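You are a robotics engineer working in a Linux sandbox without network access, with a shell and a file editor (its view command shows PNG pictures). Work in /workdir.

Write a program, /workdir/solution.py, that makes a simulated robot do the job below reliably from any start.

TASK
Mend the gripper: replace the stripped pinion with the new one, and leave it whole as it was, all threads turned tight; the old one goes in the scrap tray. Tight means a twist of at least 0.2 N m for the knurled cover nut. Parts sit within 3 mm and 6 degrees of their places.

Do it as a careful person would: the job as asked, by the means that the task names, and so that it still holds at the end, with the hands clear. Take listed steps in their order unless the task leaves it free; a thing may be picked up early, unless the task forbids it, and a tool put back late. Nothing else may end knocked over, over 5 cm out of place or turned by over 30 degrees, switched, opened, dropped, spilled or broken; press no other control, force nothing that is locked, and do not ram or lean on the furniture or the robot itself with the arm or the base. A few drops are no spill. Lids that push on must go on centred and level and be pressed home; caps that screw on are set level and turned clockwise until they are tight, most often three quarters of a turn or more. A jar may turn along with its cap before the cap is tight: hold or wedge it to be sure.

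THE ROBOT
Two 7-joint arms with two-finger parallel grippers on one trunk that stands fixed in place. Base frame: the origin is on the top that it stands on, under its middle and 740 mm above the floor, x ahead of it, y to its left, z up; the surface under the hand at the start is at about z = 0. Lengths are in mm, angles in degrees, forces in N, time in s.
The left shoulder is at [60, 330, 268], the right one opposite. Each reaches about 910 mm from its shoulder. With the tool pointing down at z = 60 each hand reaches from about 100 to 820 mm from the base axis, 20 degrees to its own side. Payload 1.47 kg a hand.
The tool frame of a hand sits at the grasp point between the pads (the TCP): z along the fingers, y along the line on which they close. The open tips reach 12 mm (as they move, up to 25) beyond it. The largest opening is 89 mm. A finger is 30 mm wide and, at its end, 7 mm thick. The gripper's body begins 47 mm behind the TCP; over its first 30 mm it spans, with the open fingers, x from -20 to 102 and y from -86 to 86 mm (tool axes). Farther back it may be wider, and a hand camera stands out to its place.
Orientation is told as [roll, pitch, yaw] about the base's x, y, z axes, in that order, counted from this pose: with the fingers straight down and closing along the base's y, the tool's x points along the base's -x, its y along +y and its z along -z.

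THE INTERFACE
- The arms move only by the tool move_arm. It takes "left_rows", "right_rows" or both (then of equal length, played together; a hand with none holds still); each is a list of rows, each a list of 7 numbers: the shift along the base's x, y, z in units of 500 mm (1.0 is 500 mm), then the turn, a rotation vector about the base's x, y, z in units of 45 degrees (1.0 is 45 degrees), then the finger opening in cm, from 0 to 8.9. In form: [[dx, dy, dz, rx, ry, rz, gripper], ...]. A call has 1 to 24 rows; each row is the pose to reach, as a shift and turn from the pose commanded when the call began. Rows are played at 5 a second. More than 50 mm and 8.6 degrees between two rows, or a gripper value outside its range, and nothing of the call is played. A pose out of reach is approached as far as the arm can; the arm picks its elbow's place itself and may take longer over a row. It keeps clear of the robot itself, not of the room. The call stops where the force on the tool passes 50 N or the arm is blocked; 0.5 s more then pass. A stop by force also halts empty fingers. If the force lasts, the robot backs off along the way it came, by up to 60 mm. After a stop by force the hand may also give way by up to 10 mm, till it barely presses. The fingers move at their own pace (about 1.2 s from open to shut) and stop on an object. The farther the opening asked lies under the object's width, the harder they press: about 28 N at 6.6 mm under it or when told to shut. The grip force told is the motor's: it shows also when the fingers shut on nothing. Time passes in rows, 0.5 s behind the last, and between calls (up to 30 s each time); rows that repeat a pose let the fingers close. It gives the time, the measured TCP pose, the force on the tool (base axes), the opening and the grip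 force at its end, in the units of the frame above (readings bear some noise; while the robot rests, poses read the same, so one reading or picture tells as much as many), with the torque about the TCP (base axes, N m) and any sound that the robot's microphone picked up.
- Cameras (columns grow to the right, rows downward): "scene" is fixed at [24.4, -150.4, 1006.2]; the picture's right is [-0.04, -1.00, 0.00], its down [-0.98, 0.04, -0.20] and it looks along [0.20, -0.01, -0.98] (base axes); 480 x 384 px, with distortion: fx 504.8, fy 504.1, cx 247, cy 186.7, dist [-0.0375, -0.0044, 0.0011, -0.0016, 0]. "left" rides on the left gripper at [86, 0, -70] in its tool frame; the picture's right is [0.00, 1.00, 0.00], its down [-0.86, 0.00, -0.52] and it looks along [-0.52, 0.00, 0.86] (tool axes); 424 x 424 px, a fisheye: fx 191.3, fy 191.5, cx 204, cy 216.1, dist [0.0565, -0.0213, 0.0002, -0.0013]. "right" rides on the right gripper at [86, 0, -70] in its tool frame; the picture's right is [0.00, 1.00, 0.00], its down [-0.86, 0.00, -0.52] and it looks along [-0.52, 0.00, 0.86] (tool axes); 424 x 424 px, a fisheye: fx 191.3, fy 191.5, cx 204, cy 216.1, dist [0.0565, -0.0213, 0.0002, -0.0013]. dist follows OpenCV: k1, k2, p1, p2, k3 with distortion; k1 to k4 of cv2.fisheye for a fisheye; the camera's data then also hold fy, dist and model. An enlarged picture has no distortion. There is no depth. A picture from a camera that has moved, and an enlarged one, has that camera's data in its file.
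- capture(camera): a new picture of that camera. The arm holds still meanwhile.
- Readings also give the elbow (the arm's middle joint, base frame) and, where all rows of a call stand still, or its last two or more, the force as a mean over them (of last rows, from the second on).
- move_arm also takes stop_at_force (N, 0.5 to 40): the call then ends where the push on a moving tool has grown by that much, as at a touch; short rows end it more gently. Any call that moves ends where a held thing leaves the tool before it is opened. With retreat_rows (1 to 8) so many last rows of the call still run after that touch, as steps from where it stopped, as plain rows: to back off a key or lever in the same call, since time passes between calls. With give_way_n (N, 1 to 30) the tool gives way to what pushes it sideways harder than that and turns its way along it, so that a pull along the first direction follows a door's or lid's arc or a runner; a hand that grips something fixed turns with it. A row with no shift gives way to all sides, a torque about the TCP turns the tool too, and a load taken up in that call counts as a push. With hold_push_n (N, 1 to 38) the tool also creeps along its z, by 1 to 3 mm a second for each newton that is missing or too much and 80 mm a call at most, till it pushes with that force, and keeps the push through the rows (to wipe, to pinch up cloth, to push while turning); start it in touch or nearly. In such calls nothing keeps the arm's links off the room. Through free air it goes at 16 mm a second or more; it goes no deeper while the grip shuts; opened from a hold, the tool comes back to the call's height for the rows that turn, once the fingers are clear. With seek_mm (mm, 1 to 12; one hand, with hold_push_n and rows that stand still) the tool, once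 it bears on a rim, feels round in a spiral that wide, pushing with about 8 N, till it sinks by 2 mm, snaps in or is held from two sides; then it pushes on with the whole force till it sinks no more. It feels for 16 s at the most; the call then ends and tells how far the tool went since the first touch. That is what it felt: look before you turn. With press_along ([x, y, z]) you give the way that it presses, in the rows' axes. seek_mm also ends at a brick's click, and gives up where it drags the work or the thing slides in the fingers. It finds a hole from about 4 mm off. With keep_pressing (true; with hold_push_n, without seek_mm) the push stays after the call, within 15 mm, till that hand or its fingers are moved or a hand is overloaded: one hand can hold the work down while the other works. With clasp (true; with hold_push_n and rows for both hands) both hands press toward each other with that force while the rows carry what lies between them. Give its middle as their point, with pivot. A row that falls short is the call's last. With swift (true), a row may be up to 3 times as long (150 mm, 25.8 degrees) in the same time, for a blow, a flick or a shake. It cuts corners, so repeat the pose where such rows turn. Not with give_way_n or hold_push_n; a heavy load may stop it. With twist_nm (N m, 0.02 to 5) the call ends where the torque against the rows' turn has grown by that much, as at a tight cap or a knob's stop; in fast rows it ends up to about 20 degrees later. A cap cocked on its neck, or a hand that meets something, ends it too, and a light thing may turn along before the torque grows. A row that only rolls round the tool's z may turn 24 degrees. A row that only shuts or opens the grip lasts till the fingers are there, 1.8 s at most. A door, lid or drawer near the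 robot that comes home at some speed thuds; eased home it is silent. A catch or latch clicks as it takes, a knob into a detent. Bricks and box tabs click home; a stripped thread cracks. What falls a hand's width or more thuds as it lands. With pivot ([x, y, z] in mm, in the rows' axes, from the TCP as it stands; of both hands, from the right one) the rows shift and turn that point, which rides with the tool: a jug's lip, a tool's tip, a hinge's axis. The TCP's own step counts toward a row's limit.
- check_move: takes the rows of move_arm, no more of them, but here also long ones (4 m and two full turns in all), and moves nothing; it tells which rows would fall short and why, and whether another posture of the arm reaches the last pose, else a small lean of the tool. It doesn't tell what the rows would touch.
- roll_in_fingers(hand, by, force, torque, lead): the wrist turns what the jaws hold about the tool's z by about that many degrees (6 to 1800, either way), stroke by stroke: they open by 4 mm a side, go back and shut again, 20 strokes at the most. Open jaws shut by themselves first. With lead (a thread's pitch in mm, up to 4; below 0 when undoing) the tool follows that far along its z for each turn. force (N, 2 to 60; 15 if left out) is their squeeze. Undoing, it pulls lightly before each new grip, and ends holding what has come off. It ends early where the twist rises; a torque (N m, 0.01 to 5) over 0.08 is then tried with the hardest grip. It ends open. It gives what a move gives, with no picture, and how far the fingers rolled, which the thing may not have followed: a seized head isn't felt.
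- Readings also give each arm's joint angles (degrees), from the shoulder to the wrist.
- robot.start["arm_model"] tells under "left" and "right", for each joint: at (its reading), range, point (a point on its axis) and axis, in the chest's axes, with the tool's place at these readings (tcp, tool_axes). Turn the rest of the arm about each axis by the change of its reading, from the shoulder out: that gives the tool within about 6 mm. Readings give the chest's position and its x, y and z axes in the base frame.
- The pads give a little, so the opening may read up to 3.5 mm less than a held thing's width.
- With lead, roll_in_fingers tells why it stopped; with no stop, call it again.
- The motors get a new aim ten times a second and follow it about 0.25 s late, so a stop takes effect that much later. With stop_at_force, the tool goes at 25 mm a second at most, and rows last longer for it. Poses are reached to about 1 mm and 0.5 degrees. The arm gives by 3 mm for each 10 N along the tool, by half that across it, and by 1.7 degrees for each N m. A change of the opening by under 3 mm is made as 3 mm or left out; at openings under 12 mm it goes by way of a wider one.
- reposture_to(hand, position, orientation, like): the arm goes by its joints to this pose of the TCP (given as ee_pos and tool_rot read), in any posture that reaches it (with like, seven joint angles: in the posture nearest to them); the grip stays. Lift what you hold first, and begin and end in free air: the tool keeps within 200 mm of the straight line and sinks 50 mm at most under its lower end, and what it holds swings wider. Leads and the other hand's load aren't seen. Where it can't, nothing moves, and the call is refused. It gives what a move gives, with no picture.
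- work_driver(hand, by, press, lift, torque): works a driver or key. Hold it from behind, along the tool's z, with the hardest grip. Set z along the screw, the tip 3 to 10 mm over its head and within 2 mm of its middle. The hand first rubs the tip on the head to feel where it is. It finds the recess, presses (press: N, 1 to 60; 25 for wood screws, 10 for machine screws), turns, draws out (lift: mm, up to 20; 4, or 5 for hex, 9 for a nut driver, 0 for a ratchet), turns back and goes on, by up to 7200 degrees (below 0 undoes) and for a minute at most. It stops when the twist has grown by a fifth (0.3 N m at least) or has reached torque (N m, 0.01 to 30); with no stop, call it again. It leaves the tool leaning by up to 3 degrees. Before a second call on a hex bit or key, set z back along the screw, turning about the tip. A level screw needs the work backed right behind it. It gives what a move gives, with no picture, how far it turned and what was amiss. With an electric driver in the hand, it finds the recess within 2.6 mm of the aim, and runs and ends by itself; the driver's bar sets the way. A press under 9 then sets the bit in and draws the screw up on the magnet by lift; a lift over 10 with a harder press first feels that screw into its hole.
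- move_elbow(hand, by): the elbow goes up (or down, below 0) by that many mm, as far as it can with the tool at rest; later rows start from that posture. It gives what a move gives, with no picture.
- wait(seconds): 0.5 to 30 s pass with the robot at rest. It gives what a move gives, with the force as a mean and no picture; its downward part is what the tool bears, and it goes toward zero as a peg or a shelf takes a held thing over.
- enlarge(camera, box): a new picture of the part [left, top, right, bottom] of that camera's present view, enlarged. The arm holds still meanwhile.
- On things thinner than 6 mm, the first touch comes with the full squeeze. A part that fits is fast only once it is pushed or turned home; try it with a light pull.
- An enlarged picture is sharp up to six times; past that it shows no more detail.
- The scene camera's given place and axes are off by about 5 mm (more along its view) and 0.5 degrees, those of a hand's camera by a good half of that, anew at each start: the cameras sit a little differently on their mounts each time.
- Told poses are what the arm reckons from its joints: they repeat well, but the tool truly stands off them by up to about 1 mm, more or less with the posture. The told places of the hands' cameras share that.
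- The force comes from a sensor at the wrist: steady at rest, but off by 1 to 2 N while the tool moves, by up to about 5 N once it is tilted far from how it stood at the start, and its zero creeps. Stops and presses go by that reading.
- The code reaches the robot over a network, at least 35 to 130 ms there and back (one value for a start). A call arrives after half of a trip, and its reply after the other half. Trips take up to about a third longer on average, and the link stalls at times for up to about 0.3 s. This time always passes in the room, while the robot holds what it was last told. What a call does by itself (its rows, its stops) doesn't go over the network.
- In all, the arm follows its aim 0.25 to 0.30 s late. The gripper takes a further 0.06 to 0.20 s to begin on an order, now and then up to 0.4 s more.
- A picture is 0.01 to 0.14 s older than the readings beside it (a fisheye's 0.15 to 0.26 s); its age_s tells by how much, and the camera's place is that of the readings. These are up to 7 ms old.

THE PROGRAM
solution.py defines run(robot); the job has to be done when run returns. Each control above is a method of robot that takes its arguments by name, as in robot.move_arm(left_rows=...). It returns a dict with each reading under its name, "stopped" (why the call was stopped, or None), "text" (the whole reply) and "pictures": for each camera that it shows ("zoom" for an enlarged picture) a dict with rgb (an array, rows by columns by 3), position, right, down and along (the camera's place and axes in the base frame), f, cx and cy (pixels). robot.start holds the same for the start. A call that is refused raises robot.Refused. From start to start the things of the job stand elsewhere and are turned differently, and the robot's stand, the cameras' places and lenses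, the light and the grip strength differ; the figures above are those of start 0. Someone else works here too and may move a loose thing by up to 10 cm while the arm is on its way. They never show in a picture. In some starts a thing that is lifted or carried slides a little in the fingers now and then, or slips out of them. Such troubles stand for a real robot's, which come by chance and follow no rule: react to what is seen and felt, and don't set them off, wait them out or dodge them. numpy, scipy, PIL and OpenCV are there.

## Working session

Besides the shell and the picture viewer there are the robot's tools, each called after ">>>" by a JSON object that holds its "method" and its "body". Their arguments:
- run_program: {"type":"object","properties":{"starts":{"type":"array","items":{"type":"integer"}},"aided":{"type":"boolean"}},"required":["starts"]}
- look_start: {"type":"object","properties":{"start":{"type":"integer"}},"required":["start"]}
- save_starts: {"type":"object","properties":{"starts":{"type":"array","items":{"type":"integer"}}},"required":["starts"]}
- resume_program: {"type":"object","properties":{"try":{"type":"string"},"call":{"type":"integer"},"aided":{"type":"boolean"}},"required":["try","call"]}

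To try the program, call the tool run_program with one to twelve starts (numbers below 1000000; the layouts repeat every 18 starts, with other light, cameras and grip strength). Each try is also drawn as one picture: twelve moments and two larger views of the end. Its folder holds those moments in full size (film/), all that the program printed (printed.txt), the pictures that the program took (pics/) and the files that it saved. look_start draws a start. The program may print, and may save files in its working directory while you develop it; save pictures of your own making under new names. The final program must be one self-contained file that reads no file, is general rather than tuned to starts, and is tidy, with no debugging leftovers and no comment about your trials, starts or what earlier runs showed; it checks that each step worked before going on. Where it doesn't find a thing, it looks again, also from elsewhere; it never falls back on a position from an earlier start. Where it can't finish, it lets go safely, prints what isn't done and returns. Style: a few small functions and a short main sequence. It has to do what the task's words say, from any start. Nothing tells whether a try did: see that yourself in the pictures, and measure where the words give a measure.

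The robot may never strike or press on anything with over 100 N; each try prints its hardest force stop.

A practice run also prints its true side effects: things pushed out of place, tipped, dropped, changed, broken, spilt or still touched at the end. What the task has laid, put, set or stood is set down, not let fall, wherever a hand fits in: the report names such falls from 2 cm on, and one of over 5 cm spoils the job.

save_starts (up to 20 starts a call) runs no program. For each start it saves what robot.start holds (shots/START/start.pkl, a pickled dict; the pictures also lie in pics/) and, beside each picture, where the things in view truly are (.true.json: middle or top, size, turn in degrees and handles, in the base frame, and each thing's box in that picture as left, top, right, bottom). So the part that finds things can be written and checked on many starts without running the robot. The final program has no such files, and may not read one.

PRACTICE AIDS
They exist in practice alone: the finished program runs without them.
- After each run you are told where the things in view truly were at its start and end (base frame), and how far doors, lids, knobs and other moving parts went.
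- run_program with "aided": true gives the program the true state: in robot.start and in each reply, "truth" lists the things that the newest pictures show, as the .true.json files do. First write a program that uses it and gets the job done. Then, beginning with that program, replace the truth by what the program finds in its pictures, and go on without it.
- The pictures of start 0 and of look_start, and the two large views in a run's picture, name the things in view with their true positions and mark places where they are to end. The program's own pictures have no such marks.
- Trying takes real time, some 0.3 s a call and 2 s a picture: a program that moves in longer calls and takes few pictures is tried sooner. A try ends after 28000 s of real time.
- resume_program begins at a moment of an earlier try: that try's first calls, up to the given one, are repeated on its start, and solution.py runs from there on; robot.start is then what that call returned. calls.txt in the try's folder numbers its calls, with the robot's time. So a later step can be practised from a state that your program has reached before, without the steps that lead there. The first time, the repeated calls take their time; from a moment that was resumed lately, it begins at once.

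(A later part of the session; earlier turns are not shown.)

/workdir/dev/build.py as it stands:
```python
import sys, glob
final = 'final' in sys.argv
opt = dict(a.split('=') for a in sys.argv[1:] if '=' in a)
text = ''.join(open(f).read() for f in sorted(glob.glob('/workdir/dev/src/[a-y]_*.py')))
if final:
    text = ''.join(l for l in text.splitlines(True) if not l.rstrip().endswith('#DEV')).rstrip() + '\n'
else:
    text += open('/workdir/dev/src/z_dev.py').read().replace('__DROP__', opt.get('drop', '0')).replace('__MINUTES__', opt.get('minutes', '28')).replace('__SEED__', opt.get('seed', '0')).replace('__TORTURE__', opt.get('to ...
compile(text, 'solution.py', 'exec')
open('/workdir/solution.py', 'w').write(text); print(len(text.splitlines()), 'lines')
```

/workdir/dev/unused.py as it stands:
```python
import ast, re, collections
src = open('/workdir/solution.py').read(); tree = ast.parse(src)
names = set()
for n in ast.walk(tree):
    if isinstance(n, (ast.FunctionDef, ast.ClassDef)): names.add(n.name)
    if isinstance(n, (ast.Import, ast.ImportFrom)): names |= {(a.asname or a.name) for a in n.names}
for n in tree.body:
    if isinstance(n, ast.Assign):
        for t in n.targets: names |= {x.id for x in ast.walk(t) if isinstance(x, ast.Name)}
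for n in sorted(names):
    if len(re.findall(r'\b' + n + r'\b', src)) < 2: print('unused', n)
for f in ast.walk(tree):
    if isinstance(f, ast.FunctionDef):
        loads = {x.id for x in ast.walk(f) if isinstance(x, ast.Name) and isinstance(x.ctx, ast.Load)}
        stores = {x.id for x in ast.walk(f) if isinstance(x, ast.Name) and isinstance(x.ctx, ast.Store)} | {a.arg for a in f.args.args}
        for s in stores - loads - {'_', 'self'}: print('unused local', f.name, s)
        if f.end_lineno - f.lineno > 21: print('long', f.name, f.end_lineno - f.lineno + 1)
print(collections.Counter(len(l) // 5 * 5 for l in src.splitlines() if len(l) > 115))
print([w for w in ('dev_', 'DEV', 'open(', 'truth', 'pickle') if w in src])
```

```bash
cd /workdir/runs; cut -c1-260 019_start2/printed.txt; tail -32 020_start2/printed.txt; for d in 012_* 013_* 014_*; do echo "--- $d"; cut -c1-260 $d/printed.txt | grep -v -E '^(shut|open)' | head -50; done
```

```text
      TRUTH [{'centre': [258.0, -80.0, 93.0], 'yaw': -90.0, 'tilt': 0, 'foot_top_z': [86.0, 101.0]}]
   shut t 52.3 [256.9, -80.3, 116.0] rot [-0.2, 0.4, 177.8] w 26.1 g 20.8 F [0.1, 1.3, 0.5] T [0.07, 0.03, 0.01]
pace 12 t 55.3 [257.7, -80.5, 116.0] rot [-0.3, 0.3, 87.8] w 25.5 g 21.3 F [2.7, 1.1, 0.1] T [-0.04, -0.07, 0.1]
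      TRUTH [{'centre': [258.0, -80.0, 93.0], 'yaw': -108.0, 'tilt': 0, 'foot_top_z': [86.0, 101.0]}]
   shut t 61.2 [256.3, -80.4, 115.5] rot [-0.4, 0.2, 177.7] w 25.5 g 21.2 F [0.3, 0.4, 0.2] T [0.03, 0.0, 0.03]
pace 12 again t 63.4 [257.8, -80.8, 115.4] rot [-0.1, 0.0, 87.9] w 25.5 g 21.0 F [2.4, 0.0, 0.3] T [0.06, -0.14, 0.12]
      TRUTH [{'centre': [258.0, -80.0, 93.0], 'yaw': -109.0, 'tilt': 0, 'foot_top_z': [86.0, 101.0]}]
   shut t 69.1 [257.1, -79.9, 116.3] rot [-0.2, -0.1, 177.8] w 25.5 g 20.8 F [-0.1, 1.5, 0.4] T [0.02, -0.03, 0.06]
pace 23 t 71.3 [256.2, -80.0, 116.3] rot [-0.1, 0.0, -2.2] w 26.1 g 20.7 F [0.5, 0.3, 0.3] T [0.03, 0.02, 0.11]
      TRUTH [{'centre': [258.0, -80.0, 93.0], 'yaw': -113.0, 'tilt': 0, 'foot_top_z': [86.0, 101.0]}]
   shut t 77.6 [257.4, -80.3, 115.3] rot [0.0, 0.1, 177.8] w 26.1 g 21.0 F [0.2, 0.0, 0.4] T [0.0, 0.04, -0.02]
pace 4 t 83.0 [257.7, -80.7, 115.7] rot [-0.4, 0.0, 82.1] w 25.5 g 21.0 F [3.4, 1.7, 0.3] T [-0.02, -0.08, 0.08]
      TRUTH [{'centre': [258.0, -80.0, 93.0], 'yaw': -114.0, 'tilt': 0, 'foot_top_z': [86.0, 101.0]}]
   shut t 88.7 [256.7, -80.3, 115.7] rot [-0.1, 0.1, 177.9] w 26.1 g 20.5 F [0.0, -0.1, 0.2] T [0.09, -0.03, 0.01]
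pace 2 t 94.0 [257.2, -79.6, 115.5] rot [-0.3, -0.1, 130.1] w 26.1 g 21.1 F [0.1, 3.8, 1.7] T [-0.02, 0.02, 0.1]
      TRUTH [{'centre': [258.0, -80.0, 93.0], 'yaw': -114.0, 'tilt': 0, 'foot_top_z': [86.0, 101.0]}]
   shut t 99.5 [256.9, -80.3, 112.8] rot [-0.2, 0.3, 177.6] w 26.1 g 21.1 F [-0.3, 0.9, 1.0] T [-0.03, 0.0, 0.04]
deep t 101.7 [257.8, -80.1, 112.2] rot [-0.1, 0.3, 87.8] w 26.1 g 20.7 F [2.4, 1.5, 0.4] T [-0.02, -0.1, 0.15]
      TRUTH [{'centre': [258.0, -80.0, 93.0], 'yaw': -114.0, 'tilt': 0, 'foot_top_z': [86.0, 101.0]}]
   shut t 107.8 [256.6, -80.4, 120.1] rot [-0.3, 0.2, 177.7] w 26.1 g 21.2 F [-0.4, 2.8, 1.1] T [0.06, -0.05, 0.01]
shallow t 110.0 [257.7, -80.8, 119.9] rot [-0.3, 0.3, 87.5] w 26.1 g 21.0 F [2.4, 1.2, 0.5] T [-0.01, -0.07, 0.14]
      TRUTH [{'centre': [258.0, -80.0, 93.0], 'yaw': -115.0, 'tilt': 0, 'foot_top_z': [86.0, 101.0]}]
   shut t 115.4 [256.7, -80.3, 116.2] rot [-0.3, 0.3, 178.0] w 26.1 g 20.8 F [-0.1, -0.2, 0.4] T [-0.01, 0.01, 0.01]
rif t 124.0 [257.8, -79.5, 116.1] rot [-0.3, -0.1, 88.0] w 38.9 g 0.0 F [-0.1, -0.1, 0.5] T [0.02, -0.01, -0.01] fingers rolled: 90.0 strokes: 2
      TRUTH [{'centre': [258.0, -80.0, 93.0], 'yaw': -115.0, 'tilt': 0, 'foot_top_z': [86.0, 101.0]}]
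   shut t 129.5 [260.0, -80.4, 116.0] rot [-0.3, -0.1, 177.5] w 26.1 g 20.7 F [-0.4, 0.1, 1.2] T [0.04, -0.1, -0.03]
shift 3 t 133.1 [259.9, -80.3, 115.5] rot [0.0, 0.0, -2.1] w 26.1 g 21.1 F [-0.4, 2.3, 0.7] T [0.05, -0.05, 0.12]
      TRUTH [{'centre': [258.0, -80.0, 93.0], 'yaw': -116.0, 'tilt': 0, 'foot_top_z': [86.0, 101.0]}]
   shut t 139.9 [263.5, -80.4, 115.8] rot [-0.2, -0.1, 177.7] w 26.1 g 20.8 F [0.7, 0.7, 0.2] T [0.09, 0.05, 0.01]
shift 6 t 144.3 [263.0, -80.3, 115.4] rot [0.0, 0.2, -2.1] w 26.1 g 21.1 F [-0.4, 2.3, 0.4] T [-0.01, -0.03, -0.01]
      TRUTH [{'centre': [258.0, -80.0, 93.0], 'yaw': -116.0, 'tilt': 0, 'foot_top_z': [86.0, 101.0]}]
   shut t 151.2 [257.9, -80.4, 116.4] rot [-0.3, 0.1, 117.8] w 25.5 g 20.3 F [2.5, 1.4, 0.6] T [-0.03, 0.05, 0.09]
undo 0.1 from 0.04 t 154.6 [258.2, -80.9, 116.3] rot [-0.4, 0.1, 124.0] w 25.5 g 20.7 F [1.2, 0.9, 0.7] T [-0.04, -0.02, 0.06] stopped in row 8 (left hand): the torque grew by the amount asked; the commanded pose is now the measured one
      TRUTH [{'centre': [258.0, -80.0, 93.0], 'yaw': -116.0, 'tilt': 0, 'foot_top_z': [86.0, 101.0]}]
   shut t 159.5 [257.3, -79.9, 116.5] rot [-0.4, 0.1, 124.1] w 25.5 g 20.7 F [2.1, 1.4, 0.6] T [0.02, 0.0, 0.0]
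undo 0.14 from -0.03 t 164.8 [257.3, -80.1, 116.3] rot [-0.7, 0.1, 133.6] w 26.1 g 21.0 F [2.6, 1.2, 0.3] T [-0.06, 0.01, -0.1]
      TRUTH [{'centre': [258.0, -80.0, 93.0], 'yaw': -115.0, 'tilt': 0, 'foot_top_z': [86.0, 101.0]}]
   shut t 170.2 [257.5, -80.0, 116.1] rot [-0.3, -0.1, 134.3] w 26.1 g 20.8 F [2.6, 0.4, 0.1] T [0.02, 0.02, -0.02]
undo 0.18 from -0.07 t 175.8 [257.1, -79.8, 116.1] rot [-0.5, 0.0, 143.8] w 25.5 g 21.0 F [0.0, 0.3, 0.5] T [0.09, -0.07, -0.03] stopped in row 10 (left hand): the torque grew by the amount asked; the commanded pose is now the measured one
      TRUTH [{'centre': [258.0, -80.0, 93.0], 'yaw': -114.0, 'tilt': 0, 'foot_top_z': [86.0, 101.0]}]
   shut t 180.7 [257.7, -80.2, 116.0] rot [-0.5, 0.0, 143.8] w 25.5 g 20.6 F [2.5, 0.7, 0.2] T [0.09, -0.06, -0.01]
undo 0.2 from -0.05 t 183.0 [257.3, -80.0, 116.0] rot [-0.6, 0.2, 145.3] w 25.5 g 21.2 F [0.7, 0.7, 0.6] T [0.01, -0.04, 0.09] stopped in row 3 (left hand): the torque grew by the amount asked; the commanded pose is now the measured one
      TRUTH [{'centre': [258.0, -80.0, 93.0], 'yaw': -114.0, 'tilt': 0, 'foot_top_z': [86.0, 101.0]}]
   shut t 188.1 [256.5, -79.7, 116.1] rot [-0.7, 0.1, 145.3] w 25.5 g 20.8 F [-0.5, 2.8, 1.7] T [-0.06, 0.04, -0.01]
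undo 0.22 from -0.03 t 191.7 [257.0, -80.1, 116.0] rot [-0.6, 0.3, 149.2] w 25.5 g 20.8 F [0.4, 0.2, 0.2] T [-0.05, 0.04, -0.01] stopped in row 5 (left hand): the torque grew by the amount asked; the commanded pose is now the measured one
      TRUTH [{'centre': [258.0, -80.0, 93.0], 'yaw': -114.0, 'tilt': 0, 'foot_top_z': [86.0, 101.0]}]
   shut t 196.8 [257.0, -80.1, 116.0] rot [-0.6, 0.3, 149.1] w 25.5 g 21.4 F [-0.3, 1.1, 1.2] T [0.01, -0.06, -0.03]
undo 0.24 from -0.02 t 198.9 [257.1, -80.1, 115.9] rot [-0.6, 0.3, 149.6] w 25.5 g 20.8 F [0.0, 0.1, 0.6] T [-0.04, -0.01, 0.08] stopped in row 3 (left hand): the torque grew by the amount asked; the commanded pose is now the measured one
      TRUTH [{'centre': [258.0, -80.0, 93.0], 'yaw': -113.0, 'tilt': 0, 'foot_top_z': [86.0, 101.0]}]
shut 0.0
shut 0.0
-2.0 Tz 0.07 0.03 w 26.1 nut 
-4.0 Tz 0.08 0.03 w 26.1 nut -94.0
-6.1 Tz 0.09 0.04 w 26.1 nut 
-8.0 Tz 0.12 0.09 w 26.1 nut -97.0
-9.9 Tz 0.1 0.05 w 26.1 nut 
-12.0 Tz 0.08 0.02 w 25.5 nut -98.0
-13.9 Tz 0.09 0.05 w 25.5 nut 
-15.9 Tz 0.09 0.06 w 25.5 nut -98.0
-18.0 Tz 0.08 0.04 w 25.5 nut 
-19.7 Tz 0.13 0.04 w 25.5 nut -99.0
-21.7 Tz 0.16 0.02 w 25.5 nut 
-23.7 Tz 0.15 0.1 w 25.5 nut -102.0
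-25.9 Tz 0.2 0.08 w 25.5 nut 
-27.8 Tz 0.15 0.04 w 25.5 nut -104.0
-29.7 Tz 0.18 0.07 w 25.5 nut 
-31.9 Tz 0.17 0.11 w 26.1 nut -106.0
-34.0 Tz 0.13 0.07 w 26.1 nut 
-35.9 Tz 0.14 0.09 w 26.1 nut -106.0
-37.8 Tz 0.09 0.0 w 26.1 nut 
-39.8 Tz 0.12 0.07 w 26.1 nut -106.0
-41.8 Tz 0.06 0.1 w 26.1 nut 
-43.7 Tz 0.07 0.04 w 25.5 nut -107.0
-45.7 Tz 0.14 0.03 w 25.5 nut 
-47.8 Tz 0.12 0.13 w 25.5 nut -107.0
-49.7 Tz 0.15 0.0 w 25.5 nut 
-51.7 Tz 0.18 0.08 w 25.5 nut -107.0
-53.6 Tz 0.24 0.09 w 25.5 nut 
-55.7 Tz 0.18 0.16 w 26.1 nut -108.0
-57.6 Tz 0.14 0.04 w 26.1 nut 
-59.6 Tz 0.15 0.11 w 26.1 nut -108.0
--- 012_start9
   TRUTH [{'centre': [208.0, -30.0, 93.0], 'yaw': -90.0, 'tilt': 0, 'foot_top_z': [86.0, 101.0]}]
roll 12 pace 1 {'twist_nm': 0.1} t 56.6 [208.1, -30.0, 115.8] yaw -168.2 w 26.0 g 24.7 F [0.4, 0.0, 0.1] T [0.01, 0.05, -0.04]
   TRUTH [{'centre': [208.0, -30.0, 93.0], 'yaw': -78.0, 'tilt': 0, 'foot_top_z': [86.0, 101.0]}]
roll 12 pace 1 {'twist_nm': 0.2} t 63.5 [208.0, -29.9, 115.8] yaw -156.3 w 26.0 g 24.5 F [-0.1, 0.1, 0.2] T [-0.03, 0.01, -0.02]
   TRUTH [{'centre': [208.0, -30.0, 93.0], 'yaw': -66.0, 'tilt': 0, 'foot_top_z': [86.0, 101.0]}]
roll 12 pace 1 {'twist_nm': 0.3} t 71.0 [208.0, -29.9, 115.8] yaw -144.1 w 26.0 g 21.6 F [0.1, 0.1, 0.0] T [-0.01, 0.01, -0.02]
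   TRUTH [{'centre': [208.0, -30.0, 93.0], 'yaw': -54.0, 'tilt': 0, 'foot_top_z': [86.0, 101.0]}]
roll 12 pace 1 {'twist_nm': 0.4} t 77.9 [208.0, -29.9, 115.7] yaw -132.2 w 26.0 g 23.7 F [-0.1, 0.0, 0.2] T [0.0, -0.01, -0.01]
   TRUTH [{'centre': [208.0, -30.0, 93.0], 'yaw': -42.0, 'tilt': 0, 'foot_top_z': [86.0, 101.0]}]
roll -60 pace 3 {'twist_nm': 0.2} t 87.7 [208.2, -30.0, 115.5] yaw 168.0 w 26.0 g 24.2 F [0.0, 0.2, 0.2] T [-0.01, -0.03, 0.06]
   TRUTH [{'centre': [208.0, -30.0, 93.0], 'yaw': -98.0, 'tilt': 0, 'foot_top_z': [86.0, 101.0]}]
roll -20 pace 3 {'twist_nm': 0.3} t 94.1 [208.4, -30.0, 115.2] yaw 148.2 w 26.0 g 20.9 F [-0.2, 0.2, 0.3] T [-0.03, -0.01, 0.14]
   TRUTH [{'centre': [208.0, -30.0, 93.0], 'yaw': -103.0, 'tilt': 0, 'foot_top_z': [86.0, 101.0]}]
roll -20 pace 3 {'twist_nm': 0.4} t 100.2 [208.4, -30.0, 115.7] yaw 128.2 w 25.7 g 22.4 F [0.2, -2.9, -0.1] T [-0.12, 0.03, 0.16]
   TRUTH [{'centre': [208.0, -30.0, 93.0], 'yaw': -104.0, 'tilt': 0, 'foot_top_z': [86.0, 101.0]}]
roll -20 pace 3 {'twist_nm': 0.5} t 106.4 [208.1, -29.7, 115.5] yaw 108.2 w 25.7 g 20.8 F [-0.1, 0.2, 0.2] T [-0.03, 0.01, 0.11]
   TRUTH [{'centre': [208.0, -30.0, 93.0], 'yaw': -104.0, 'tilt': 0, 'foot_top_z': [86.0, 101.0]}]
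roll -20 pace 3 {'twist_nm': 0.7} t 112.8 [208.1, -29.5, 115.3] yaw 88.2 w 25.7 g 21.4 F [-0.3, 0.0, 0.0] T [-0.01, -0.02, 0.14]
   TRUTH [{'centre': [208.0, -30.0, 93.0], 'yaw': -105.0, 'tilt': 0, 'foot_top_z': [86.0, 101.0]}]
RIF t 120.3 [208.0, -29.7, 115.3] yaw 127.9 w 38.4 g 0.0 F [0.0, 0.2, -0.1] T [-0.04, 0.0, -0.01] fingers rolled: -40.0 strokes: 1
   TRUTH [{'centre': [208.0, -30.0, 93.0], 'yaw': -66.0, 'tilt': 0, 'foot_top_z': [86.0, 101.0]}]
RIF t 126.6 [208.4, -29.2, 115.4] yaw 167.8 w 38.4 g 0.0 F [0.0, 0.2, 0.0] T [-0.03, -0.01, 0.0] fingers rolled: -40.0 strokes: 1
   TRUTH [{'centre': [208.0, -30.0, 93.0], 'yaw': -27.0, 'tilt': 0, 'foot_top_z': [86.0, 101.0]}]
roll 12 pace 1 {'twist_nm': 0.2} t 134.1 [208.2, -30.1, 115.7] yaw 179.8 w 25.7 g 21.5 F [0.3, -0.1, 0.2] T [-0.05, 0.02, -0.01]
   TRUTH [{'centre': [208.0, -30.0, 93.0], 'yaw': -14.0, 'tilt': 0, 'foot_top_z': [86.0, 101.0]}]
roll 12 pace 1 {'twist_nm': 0.3} t 141.5 [208.1, -30.1, 115.7] yaw -168.3 w 25.7 g 21.6 F [-0.1, 0.2, 0.2] T [-0.03, 0.0, -0.03]
   TRUTH [{'centre': [208.0, -30.0, 93.0], 'yaw': -3.0, 'tilt': 0, 'foot_top_z': [86.0, 101.0]}]
roll 12 pace 1 {'twist_nm': 0.4} t 148.1 [208.1, -30.0, 115.7] yaw -156.0 w 25.7 g 21.5 F [0.1, 0.3, 0.1] T [-0.06, 0.0, -0.03]
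   TRUTH [{'centre': [208.0, -30.0, 93.0], 'yaw': 10.0, 'tilt': 0, 'foot_top_z': [86.0, 101.0]}]
roll 12 pace 1 {'twist_nm': 0.5} t 155.3 [208.1, -30.0, 115.7] yaw -144.2 w 25.7 g 21.9 F [-0.1, 0.3, 0.1] T [-0.05, 0.01, -0.02]
   TRUTH [{'centre': [208.0, -30.0, 93.0], 'yaw': 21.0, 'tilt': 0, 'foot_top_z': [86.0, 101.0]}]
roll 12 pace 1 {'twist_nm': 0.7} t 162.4 [208.1, -29.9, 115.7] yaw -132.2 w 25.7 g 22.1 F [0.1, 0.2, 0.1] T [-0.01, 0.01, -0.02]
   TRUTH [{'centre': [208.0, -30.0, 93.0], 'yaw': 33.0, 'tilt': 0, 'foot_top_z': [86.0, 101.0]}]
RIF t 179.3 [207.8, -30.1, 115.2] yaw -132.1 w 38.4 g 0.1 F [0.0, 0.3, 0.0] T [-0.04, 0.0, 0.0] fingers rolled: -120.0 strokes: 2
   TRUTH [{'centre': [208.0, -30.0, 94.0], 'yaw': 154.0, 'tilt': 0, 'foot_top_z': [86.0, 101.0]}]
--- 013_start9
   TRUTH [{'centre': [208.0, -30.0, 93.0], 'yaw': -90.0, 'tilt': 0, 'foot_top_z': [86.0, 101.0]}]
RIF {'by': 60, 'torque': 0.22, 'lead': 1.0} t 65.0 [208.0, -29.9, 115.1] yaw 143.7 w 39.7 g 0.1 F [0.2, 0.3, 0.1] T [-0.04, 0.03, -0.01] fingers rolled: 60.0 strokes: 2
   keys ['stopped', 'text', 't', 'fingers rolled', 'strokes', 'truth', 'pictures'] None
   TRUTH [{'centre': [208.0, -30.0, 93.0], 'yaw': -108.0, 'tilt': 0, 'foot_top_z': [86.0, 101.0]}]
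RIF {'by': 60, 'torque': 0.3, 'lead': 1.0} t 72.8 [208.0, -29.9, 114.9] yaw 83.9 w 38.8 g 0.0 F [-0.1, 0.1, 0.0] T [-0.02, -0.01, -0.01] fingers rolled: 60.0 strokes: 1
   keys ['stopped', 'text', 't', 'fingers rolled', 'strokes', 'truth', 'pictures'] None
   TRUTH [{'centre': [208.0, -30.0, 93.0], 'yaw': -108.0, 'tilt': 0, 'foot_top_z': [86.0, 101.0]}]
RIF {'by': 60, 'torque': 0.3, 'lead': 1.0, 'force': 60} t 80.8 [207.8, -30.0, 114.6] yaw 23.8 w 38.8 g 0.0 F [-0.1, 0.2, 0.0] T [-0.03, -0.02, -0.01] fingers rolled: 60.0 strokes: 1
   keys ['stopped', 'text', 't', 'fingers rolled', 'strokes', 'truth', 'pictures'] None
   TRUTH [{'centre': [208.0, -30.0, 93.0], 'yaw': -109.0, 'tilt': 0, 'foot_top_z': [86.0, 101.0]}]
roll -20 pace 3 {'twist_nm': 0.2} t 87.2 [208.3, -29.9, 115.5] yaw 10.5 w 25.7 g 28.1 F [0.3, 0.2, 0.1] T [-0.03, 0.01, -0.12] stopped in row 6 (left hand): the torque grew by the amount asked; the commanded pose is now the measured one
   TRUTH [{'centre': [208.0, -30.0, 93.0], 'yaw': -109.0, 'tilt': 0, 'foot_top_z': [86.0, 101.0]}]
roll -20 pace 8 {'twist_nm': 0.2} t 92.0 [208.2, -29.9, 115.4] yaw 9.1 w 25.7 g 28.1 F [-0.6, 0.1, 0.5] T [0.01, 0.0, -0.07] stopped in row 2 (left hand): the torque grew by the amount asked; the commanded pose is now the measured one
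   TRUTH [{'centre': [208.0, -30.0, 93.0], 'yaw': -109.0, 'tilt': 0, 'foot_top_z': [86.0, 101.0]}]
roll 60 pace 5 {} t 99.0 [208.0, -30.0, 115.5] yaw 69.3 w 25.7 g 28.0 F [0.2, 0.1, 0.2] T [-0.02, 0.04, -0.03]
   TRUTH [{'centre': [208.0, -30.0, 93.0], 'yaw': -57.0, 'tilt': 0, 'foot_top_z': [86.0, 101.0]}]
RIF {'by': 180, 'torque': 0.3, 'lead': 1.0} t 119.4 [208.0, -29.9, 114.8] yaw 69.4 w 38.8 g 0.0 F [0.0, 0.3, -0.2] T [-0.03, 0.0, 0.01] fingers rolled: 180.0 strokes: 3
   keys ['stopped', 'text', 't', 'fingers rolled', 'strokes', 'truth', 'pictures'] None
   TRUTH [{'centre': [208.0, -30.0, 93.0], 'yaw': -110.0, 'tilt': 0, 'foot_top_z': [86.0, 101.0]}]
RIF {'by': 60, 'torque': 0.5, 'lead': 1.0, 'force': 60} t 127.5 [208.7, -30.0, 114.4] yaw 9.2 w 39.7 g 0.0 F [0.0, 0.0, 0.2] T [-0.01, -0.01, 0.0] fingers rolled: 60.0 strokes: 1
   keys ['stopped', 'text', 't', 'fingers rolled', 'strokes', 'truth', 'pictures'] None
   TRUTH [{'centre': [208.0, -30.0, 93.0], 'yaw': -111.0, 'tilt': 0, 'foot_top_z': [86.0, 101.0]}]
--- 014_start9
   TRUTH [{'centre': [208.0, -30.0, 93.0], 'yaw': -90.0, 'tilt': 0, 'foot_top_z': [86.0, 101.0]}]
roll 20 pace 5 {} t 54.3 [208.0, -30.0, 115.8] yaw -159.9 w 26.0 g 27.7 F [0.0, -0.4, 0.5] T [0.0, 0.02, -0.01]
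   TRUTH [{'centre': [208.0, -30.0, 93.0], 'yaw': -70.0, 'tilt': 0, 'foot_top_z': [86.0, 101.0]}]
roll -46 pace 2 {'twist_nm': 0.07} t 62.0 [208.0, -30.0, 115.7] yaw 168.5 w 26.0 g 28.0 F [0.2, 0.1, 0.1] T [-0.03, 0.02, -0.03] stopped in row 7 (left hand): the torque grew by the amount asked; the commanded pose is now the measured one
   TRUTH [{'centre': [208.0, -30.0, 93.0], 'yaw': -81.0, 'tilt': 0, 'foot_top_z': [86.0, 101.0]}]
roll -30 pace 2 {'twist_nm': 0.1} t 69.7 [208.1, -30.0, 115.5] yaw 168.9 w 25.7 g 27.4 F [0.3, 0.3, 0.2] T [-0.03, 0.04, -0.04] stopped in row 7 (left hand): the torque grew by the amount asked; the commanded pose is now the measured one
   TRUTH [{'centre': [208.0, -30.0, 93.0], 'yaw': -91.0, 'tilt': 0, 'foot_top_z': [86.0, 101.0]}]
roll -30 pace 2 {'twist_nm': 0.13} t 76.6 [208.2, -30.0, 115.3] yaw 173.7 w 26.0 g 28.0 F [-0.1, 0.4, 0.2] T [-0.08, -0.01, -0.07] stopped in row 4 (left hand): the torque grew by the amount asked; the commanded pose is now the measured one
   TRUTH [{'centre': [208.0, -30.0, 93.0], 'yaw': -98.0, 'tilt': 0, 'foot_top_z': [86.0, 101.0]}]
roll -30 pace 2 {'twist_nm': 0.16} t 82.4 [208.0, -29.9, 115.2] yaw 177.5 w 25.7 g 27.5 F [-0.3, 0.2, 0.2] T [-0.06, 0.0, -0.06] stopped in row 3 (left hand): the torque grew by the amount asked; the commanded pose is now the measured one
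   TRUTH [{'centre': [208.0, -30.0, 93.0], 'yaw': -101.0, 'tilt': 0, 'foot_top_z': [86.0, 101.0]}]
roll -40 pace 2 {'twist_nm': 0.2} t 88.1 [207.9, -29.9, 115.1] yaw 177.9 w 25.7 g 27.9 F [-0.1, 0.1, 0.3] T [0.0, 0.0, -0.12] stopped in row 3 (left hand): the torque grew by the amount asked; the commanded pose is now the measured one
   TRUTH [{'centre': [208.0, -30.0, 93.0], 'yaw': -104.0, 'tilt': 0, 'foot_top_z': [86.0, 101.0]}]
roll -48 pace 4 {'twist_nm': 0.24} t 94.3 [208.2, -30.0, 115.0] yaw 170.3 w 25.7 g 28.0 F [0.0, 0.3, 0.3] T [-0.05, 0.03, -0.04] stopped in row 4 (left hand): the torque grew by the amount asked; the commanded pose is now the measured one
   TRUTH [{'centre': [208.0, -30.0, 93.0], 'yaw': -107.0, 'tilt': 0, 'foot_top_z': [86.0, 101.0]}]
roll -48 pace 8 {'twist_nm': 0.24} t 100.3 [208.4, -30.0, 114.8] yaw 170.8 w 25.7 g 27.9 F [0.0, 0.6, 0.5] T [-0.03, 0.04, -0.06] stopped in row 3 (left hand): the torque grew by the amount asked; the commanded pose is now the measured one
   TRUTH [{'centre': [208.0, -30.0, 93.0], 'yaw': -108.0, 'tilt': 0, 'foot_top_z': [86.0, 101.0]}]
roll -48 pace 8 {'twist_nm': 0.28} t 106.0 [208.4, -30.0, 114.7] yaw 169.4 w 25.7 g 27.7 F [-0.1, 0.2, 0.3] T [-0.02, 0.0, 0.0] stopped in row 3 (left hand): the torque grew by the amount asked; the commanded pose is now the measured one
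   TRUTH [{'centre': [208.0, -30.0, 93.0], 'yaw': -108.0, 'tilt': 0, 'foot_top_z': [86.0, 101.0]}]
roll -96 pace 16 {'twist_nm': 0.28} t 112.7 [208.3, -30.5, 114.4] yaw 120.8 w 26.0 g 28.4 F [-0.7, 0.5, 0.4] T [0.01, -0.07, -0.06] stopped in row 6 (left hand): the torque grew by the amount asked; the commanded pose is now the measured one
   TRUTH [{'centre': [208.0, -30.0, 93.0], 'yaw': -110.0, 'tilt': 0, 'foot_top_z': [86.0, 101.0]}]
roll -96 pace 16 {'twist_nm': 0.34} t 120.3 [208.0, -30.4, 113.0] yaw 84.1 w 25.7 g 27.9 F [-2.1, 1.2, -0.1] T [-0.03, -0.01, 0.1]
   TRUTH [{'centre': [208.0, -30.0, 93.0], 'yaw': -110.0, 'tilt': 0, 'foot_top_z': [86.0, 101.0]}]
roll -141 pace 23.5 {'twist_nm': 0.34} t 128.2 [208.0, -30.0, 113.0] yaw 39.3 w 25.7 g 28.5 F [-2.2, 1.6, 0.1] T [-0.04, 0.03, 0.09]
   TRUTH [{'centre': [208.0, -30.0, 93.0], 'yaw': -111.0, 'tilt': 0, 'foot_top_z': [86.0, 101.0]}]
roll -141 pace 23.5 {'twist_nm': 0.45} t 136.7 [208.1, -29.9, 112.9] yaw 39.1 w 25.7 g 27.9 F [-2.1, 2.0, -0.1] T [-0.04, 0.0, 0.08]
   TRUTH [{'centre': [208.0, -30.0, 93.0], 'yaw': -111.0, 'tilt': 0, 'foot_top_z': [86.0, 101.0]}]
roll 6 pace 2 {'twist_nm': 0.1} t 143.1 [208.5, -30.5, 115.0] yaw 150.5 w 25.7 g 27.6 F [-0.1, -0.3, 0.0] T [-0.04, 0.0, 0.02] stopped in row 2 (left hand): the torque grew by the amount asked; the commanded pose is now the measured one
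   TRUTH [{'centre': [208.0, -30.0, 93.0], 'yaw': -111.0, 'tilt': 0, 'foot_top_z': [86.0, 101.0]}]
roll 6 pace 2 {'twist_nm': 0.15} t 148.4 [208.6, -30.5, 114.9] yaw 150.2 w 25.7 g 27.6 F [0.1, -0.1, 0.0] T [-0.04, 0.0, 0.07] stopped in row 2 (left hand): the torque grew by the amount asked; the commanded pose is now the measured one
   TRUTH [{'centre': [208.0, -30.0, 93.0], 'yaw': -111.0, 'tilt': 0, 'foot_top_z': [86.0, 101.0]}]
roll 6 pace 2 {'twist_nm': 0.2} t 154.2 [208.6, -30.5, 114.9] yaw 151.7 w 25.7 g 27.5 F [0.1, -0.2, 0.0] T [-0.03, 0.02, 0.05] stopped in row 3 (left hand): the torque grew by the amount asked; the commanded pose is now the measured one
   TRUTH [{'centre': [208.0, -30.0, 93.0], 'yaw': -111.0, 'tilt': 0, 'foot_top_z': [86.0, 101.0]}]
roll 6 pace 2 {'twist_nm': 0.25} t 160.4 [208.6, -30.4, 114.7] yaw 155.6 w 26.0 g 27.8 F [0.3, 1.0, 0.7] T [0.01, -0.01, -0.18]
   TRUTH [{'centre': [208.0, -30.0, 93.0], 'yaw': -110.0, 'tilt': 0, 'foot_top_z': [86.0, 101.0]}]
roll 6 pace 2 {'twist_nm': 0.3} t 166.7 [208.6, -30.4, 114.6] yaw 155.5 w 26.0 g 28.5 F [0.3, 1.0, 0.6] T [-0.13, 0.05, -0.17]
   TRUTH [{'centre': [208.0, -30.0, 93.0], 'yaw': -110.0, 'tilt': 0, 'foot_top_z': [86.0, 101.0]}]
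```

```bash
cd /workdir/runs; ls 039_start129/film | head -30; for d in 025_* 027_* 036_* 038_* 039_*; do echo -n "$d: "; grep -E "FIT .* cover guess" $d/log.txt | sed -E 's/.*-> \[[^]]*\] ([-0-9.]+) score.*/\1/' | tr '\n' ' '; echo -n " | "; grep -c "SLIPPED cover" $d/log.txt; done
```

```text
00_0s.png
01_42s.png
02_80s.png
03_106s.png
04_151s.png
05_211s.png
06_293s.png
07_418s.png
08_575s.png
09_687s.png
10_809s.png
11_933s.png
025_start0: 90.02 89.85 137.85 137.93 137.93 89.9 89.84  | 0
025_start1: -89.77 -90.2 120.29 120.36 120.15 90.54 119.78 119.8 119.8 89.79 90.44  | 0
025_start3: -90.08 -89.9 149.88 149.99 149.82 90.34 90.4  | 0
025_start5: 90.08 90.07 164.59 164.89 164.75 90.59 89.57  | 0
025_start6: 89.56 89.89 -149.76 -149.97 -149.82 90.18 89.82  | 0
025_start7: 90.42 90.05 30.07 29.9 29.97 90.56 90.11  | 0
025_start8: 89.83 90.02 111.72 93.08 -178.68 10.01 31.05  | 1
025_start9: 89.87 89.99 29.83  | 0
027_start0: 89.98 89.79 135.17 135.02 96.14 100.55 100.38 30.3 30.4 30.34 89.72 89.95  | 2
027_start1: 90.0 89.9 167.68 167.68 167.71 90.18 90.38  | 0
027_start10: -45.2 -45.24 105.41 105.31 105.3 134.71 134.73  | 0
027_start11: -90.17 -90.18 135.26 135.27 135.31 89.81 90.76  | 0
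027_start12: -90.27 -90.21 45.11 44.98 45.1 89.95 89.56  | 0
027_start14: -90.09 -89.81 29.99  | 0
027_start15: 89.81 89.76 105.12 105.31 105.12 90.23 89.25  | 0
027_start16: 90.34 90.27 149.84 149.8 149.8 90.39 90.33  | 0
027_start17: -89.66 -90.01 30.01 30.03 29.96 93.28 90.14  | 0
027_start7: 90.11 89.9 99.36  | 1
027_start8: 89.81 90.13 124.82 124.7 124.87 90.39 90.2  | 0
027_start9: 89.73 89.84 29.94 30.08 30.13 90.1 89.61  | 0
036_start43: 89.83 89.92 135.45 135.61 135.55 89.91 90.03  | 0
036_start46: -45.42 -45.51 -44.58 -44.48 -44.67 -44.71 -44.97  | 0
036_start50: 89.92 90.05 105.34 105.19 105.25 89.9 89.85  | 0
036_start54: 89.42 89.66 104.96 104.98 105.1 89.58 89.53  | 0
036_start55: -89.68 -89.95 -30.12 -30.28 -30.16 -84.92 -28.19 -28.17 -87.58 -90.14  | 1
036_start58: 89.86 90.01 150.38 150.19 150.35 89.8 90.31  | 0
038_start108: 89.76 89.95 105.38 105.37 105.35 90.05 89.78  | 0
038_start109: 90.23 90.42 105.07 104.94 104.92 90.09 90.09  | 0
038_start110: 90.09 89.68 120.36 120.28 120.26 90.0 89.98  | 0
038_start111: 89.71 90.04 150.61 150.59 150.59 87.2 90.11  | 0
038_start112: -90.15 -90.08 -147.17 -147.01 -146.06 -146.01 -150.02 -150.0 -149.93 -150.91 -150.8 -154.54 -154.38 89.71 90.39  | 4
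038_start113: 90.02 89.54 104.88 105.13 104.74 90.17 89.55  | 0
038_start114: 89.89 89.63 -135.7 -135.51 -135.78 169.73 170.18 128.06 127.97 127.78 89.84 89.59  | 1
038_start118: -45.15 -45.12 -45.01 -44.58 -44.95 -44.83 -45.23  | 0
038_start121: 135.11 134.76 -134.68 -134.74 -134.61 137.11 140.38 135.01  | 0
038_start122:  | 0
038_start124: 89.76 89.83 90.45 90.68 90.52 89.67 90.02  | 0
038_start125: 90.18 90.33 149.82 149.9 149.8 89.94 90.09  | 0
039_start127: 90.11 89.9 90.77 -75.34 -75.12 -75.28 -75.38 -75.18 -75.4 -89.15 96.2 96.14 90.06 90.23  | 2
039_start129: 90.4 89.91 141.82 15.27 15.27 15.27 -15.47 -15.5 -15.53 -90.12 -90.14  | 1
039_start130: 90.25 90.17 150.7 150.66 150.61 150.46 150.4 90.13 90.32  | 1
039_start132: 90.12 89.95 -179.86 -179.74 -179.74 90.09 90.66  | 0
039_start133: 90.05 90.09 104.62 104.6 104.51 89.66 90.13  | 0
039_start134: 90.35 90.05 176.6 176.54 176.49 86.28 89.64  | 0
039_start135: -90.04 -89.69 -45.08 -44.8 -45.08 -89.74 -89.65  | 0
039_start136: -44.48 -44.74 -45.61 -45.43 -45.57 -38.16 135.55 135.41 135.68 135.73  | 1
039_start137: -90.02 -89.99 -14.71 -14.96 -14.83 -89.82 -89.96  | 0
039_start138: 89.64 89.7 90.18 90.12 90.09 89.61 89.4  | 0
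039_start140: 90.18 90.44 -89.66 -89.67 -89.74 90.47 90.74  | 0
039_start141: 90.6 90.26 175.8 175.78 175.76 90.38 90.4  | 0
```

```bash
cd /workdir/dev; cp -r src src_bak_039; python3 build.py final; python3 unused.py; grep -n -i -E "dev_|#DEV|pickle|open\(|truth|start [0-9]|trial" /workdir/solution.py; cp /workdir/solution.py /workdir/dev/final_040.py
```

```text
1538 lines
unused __call__
unused __mul__
unused run
long lying_pose 27
long leaning_grips 24
Counter({115: 27, 120: 3})
[]
```

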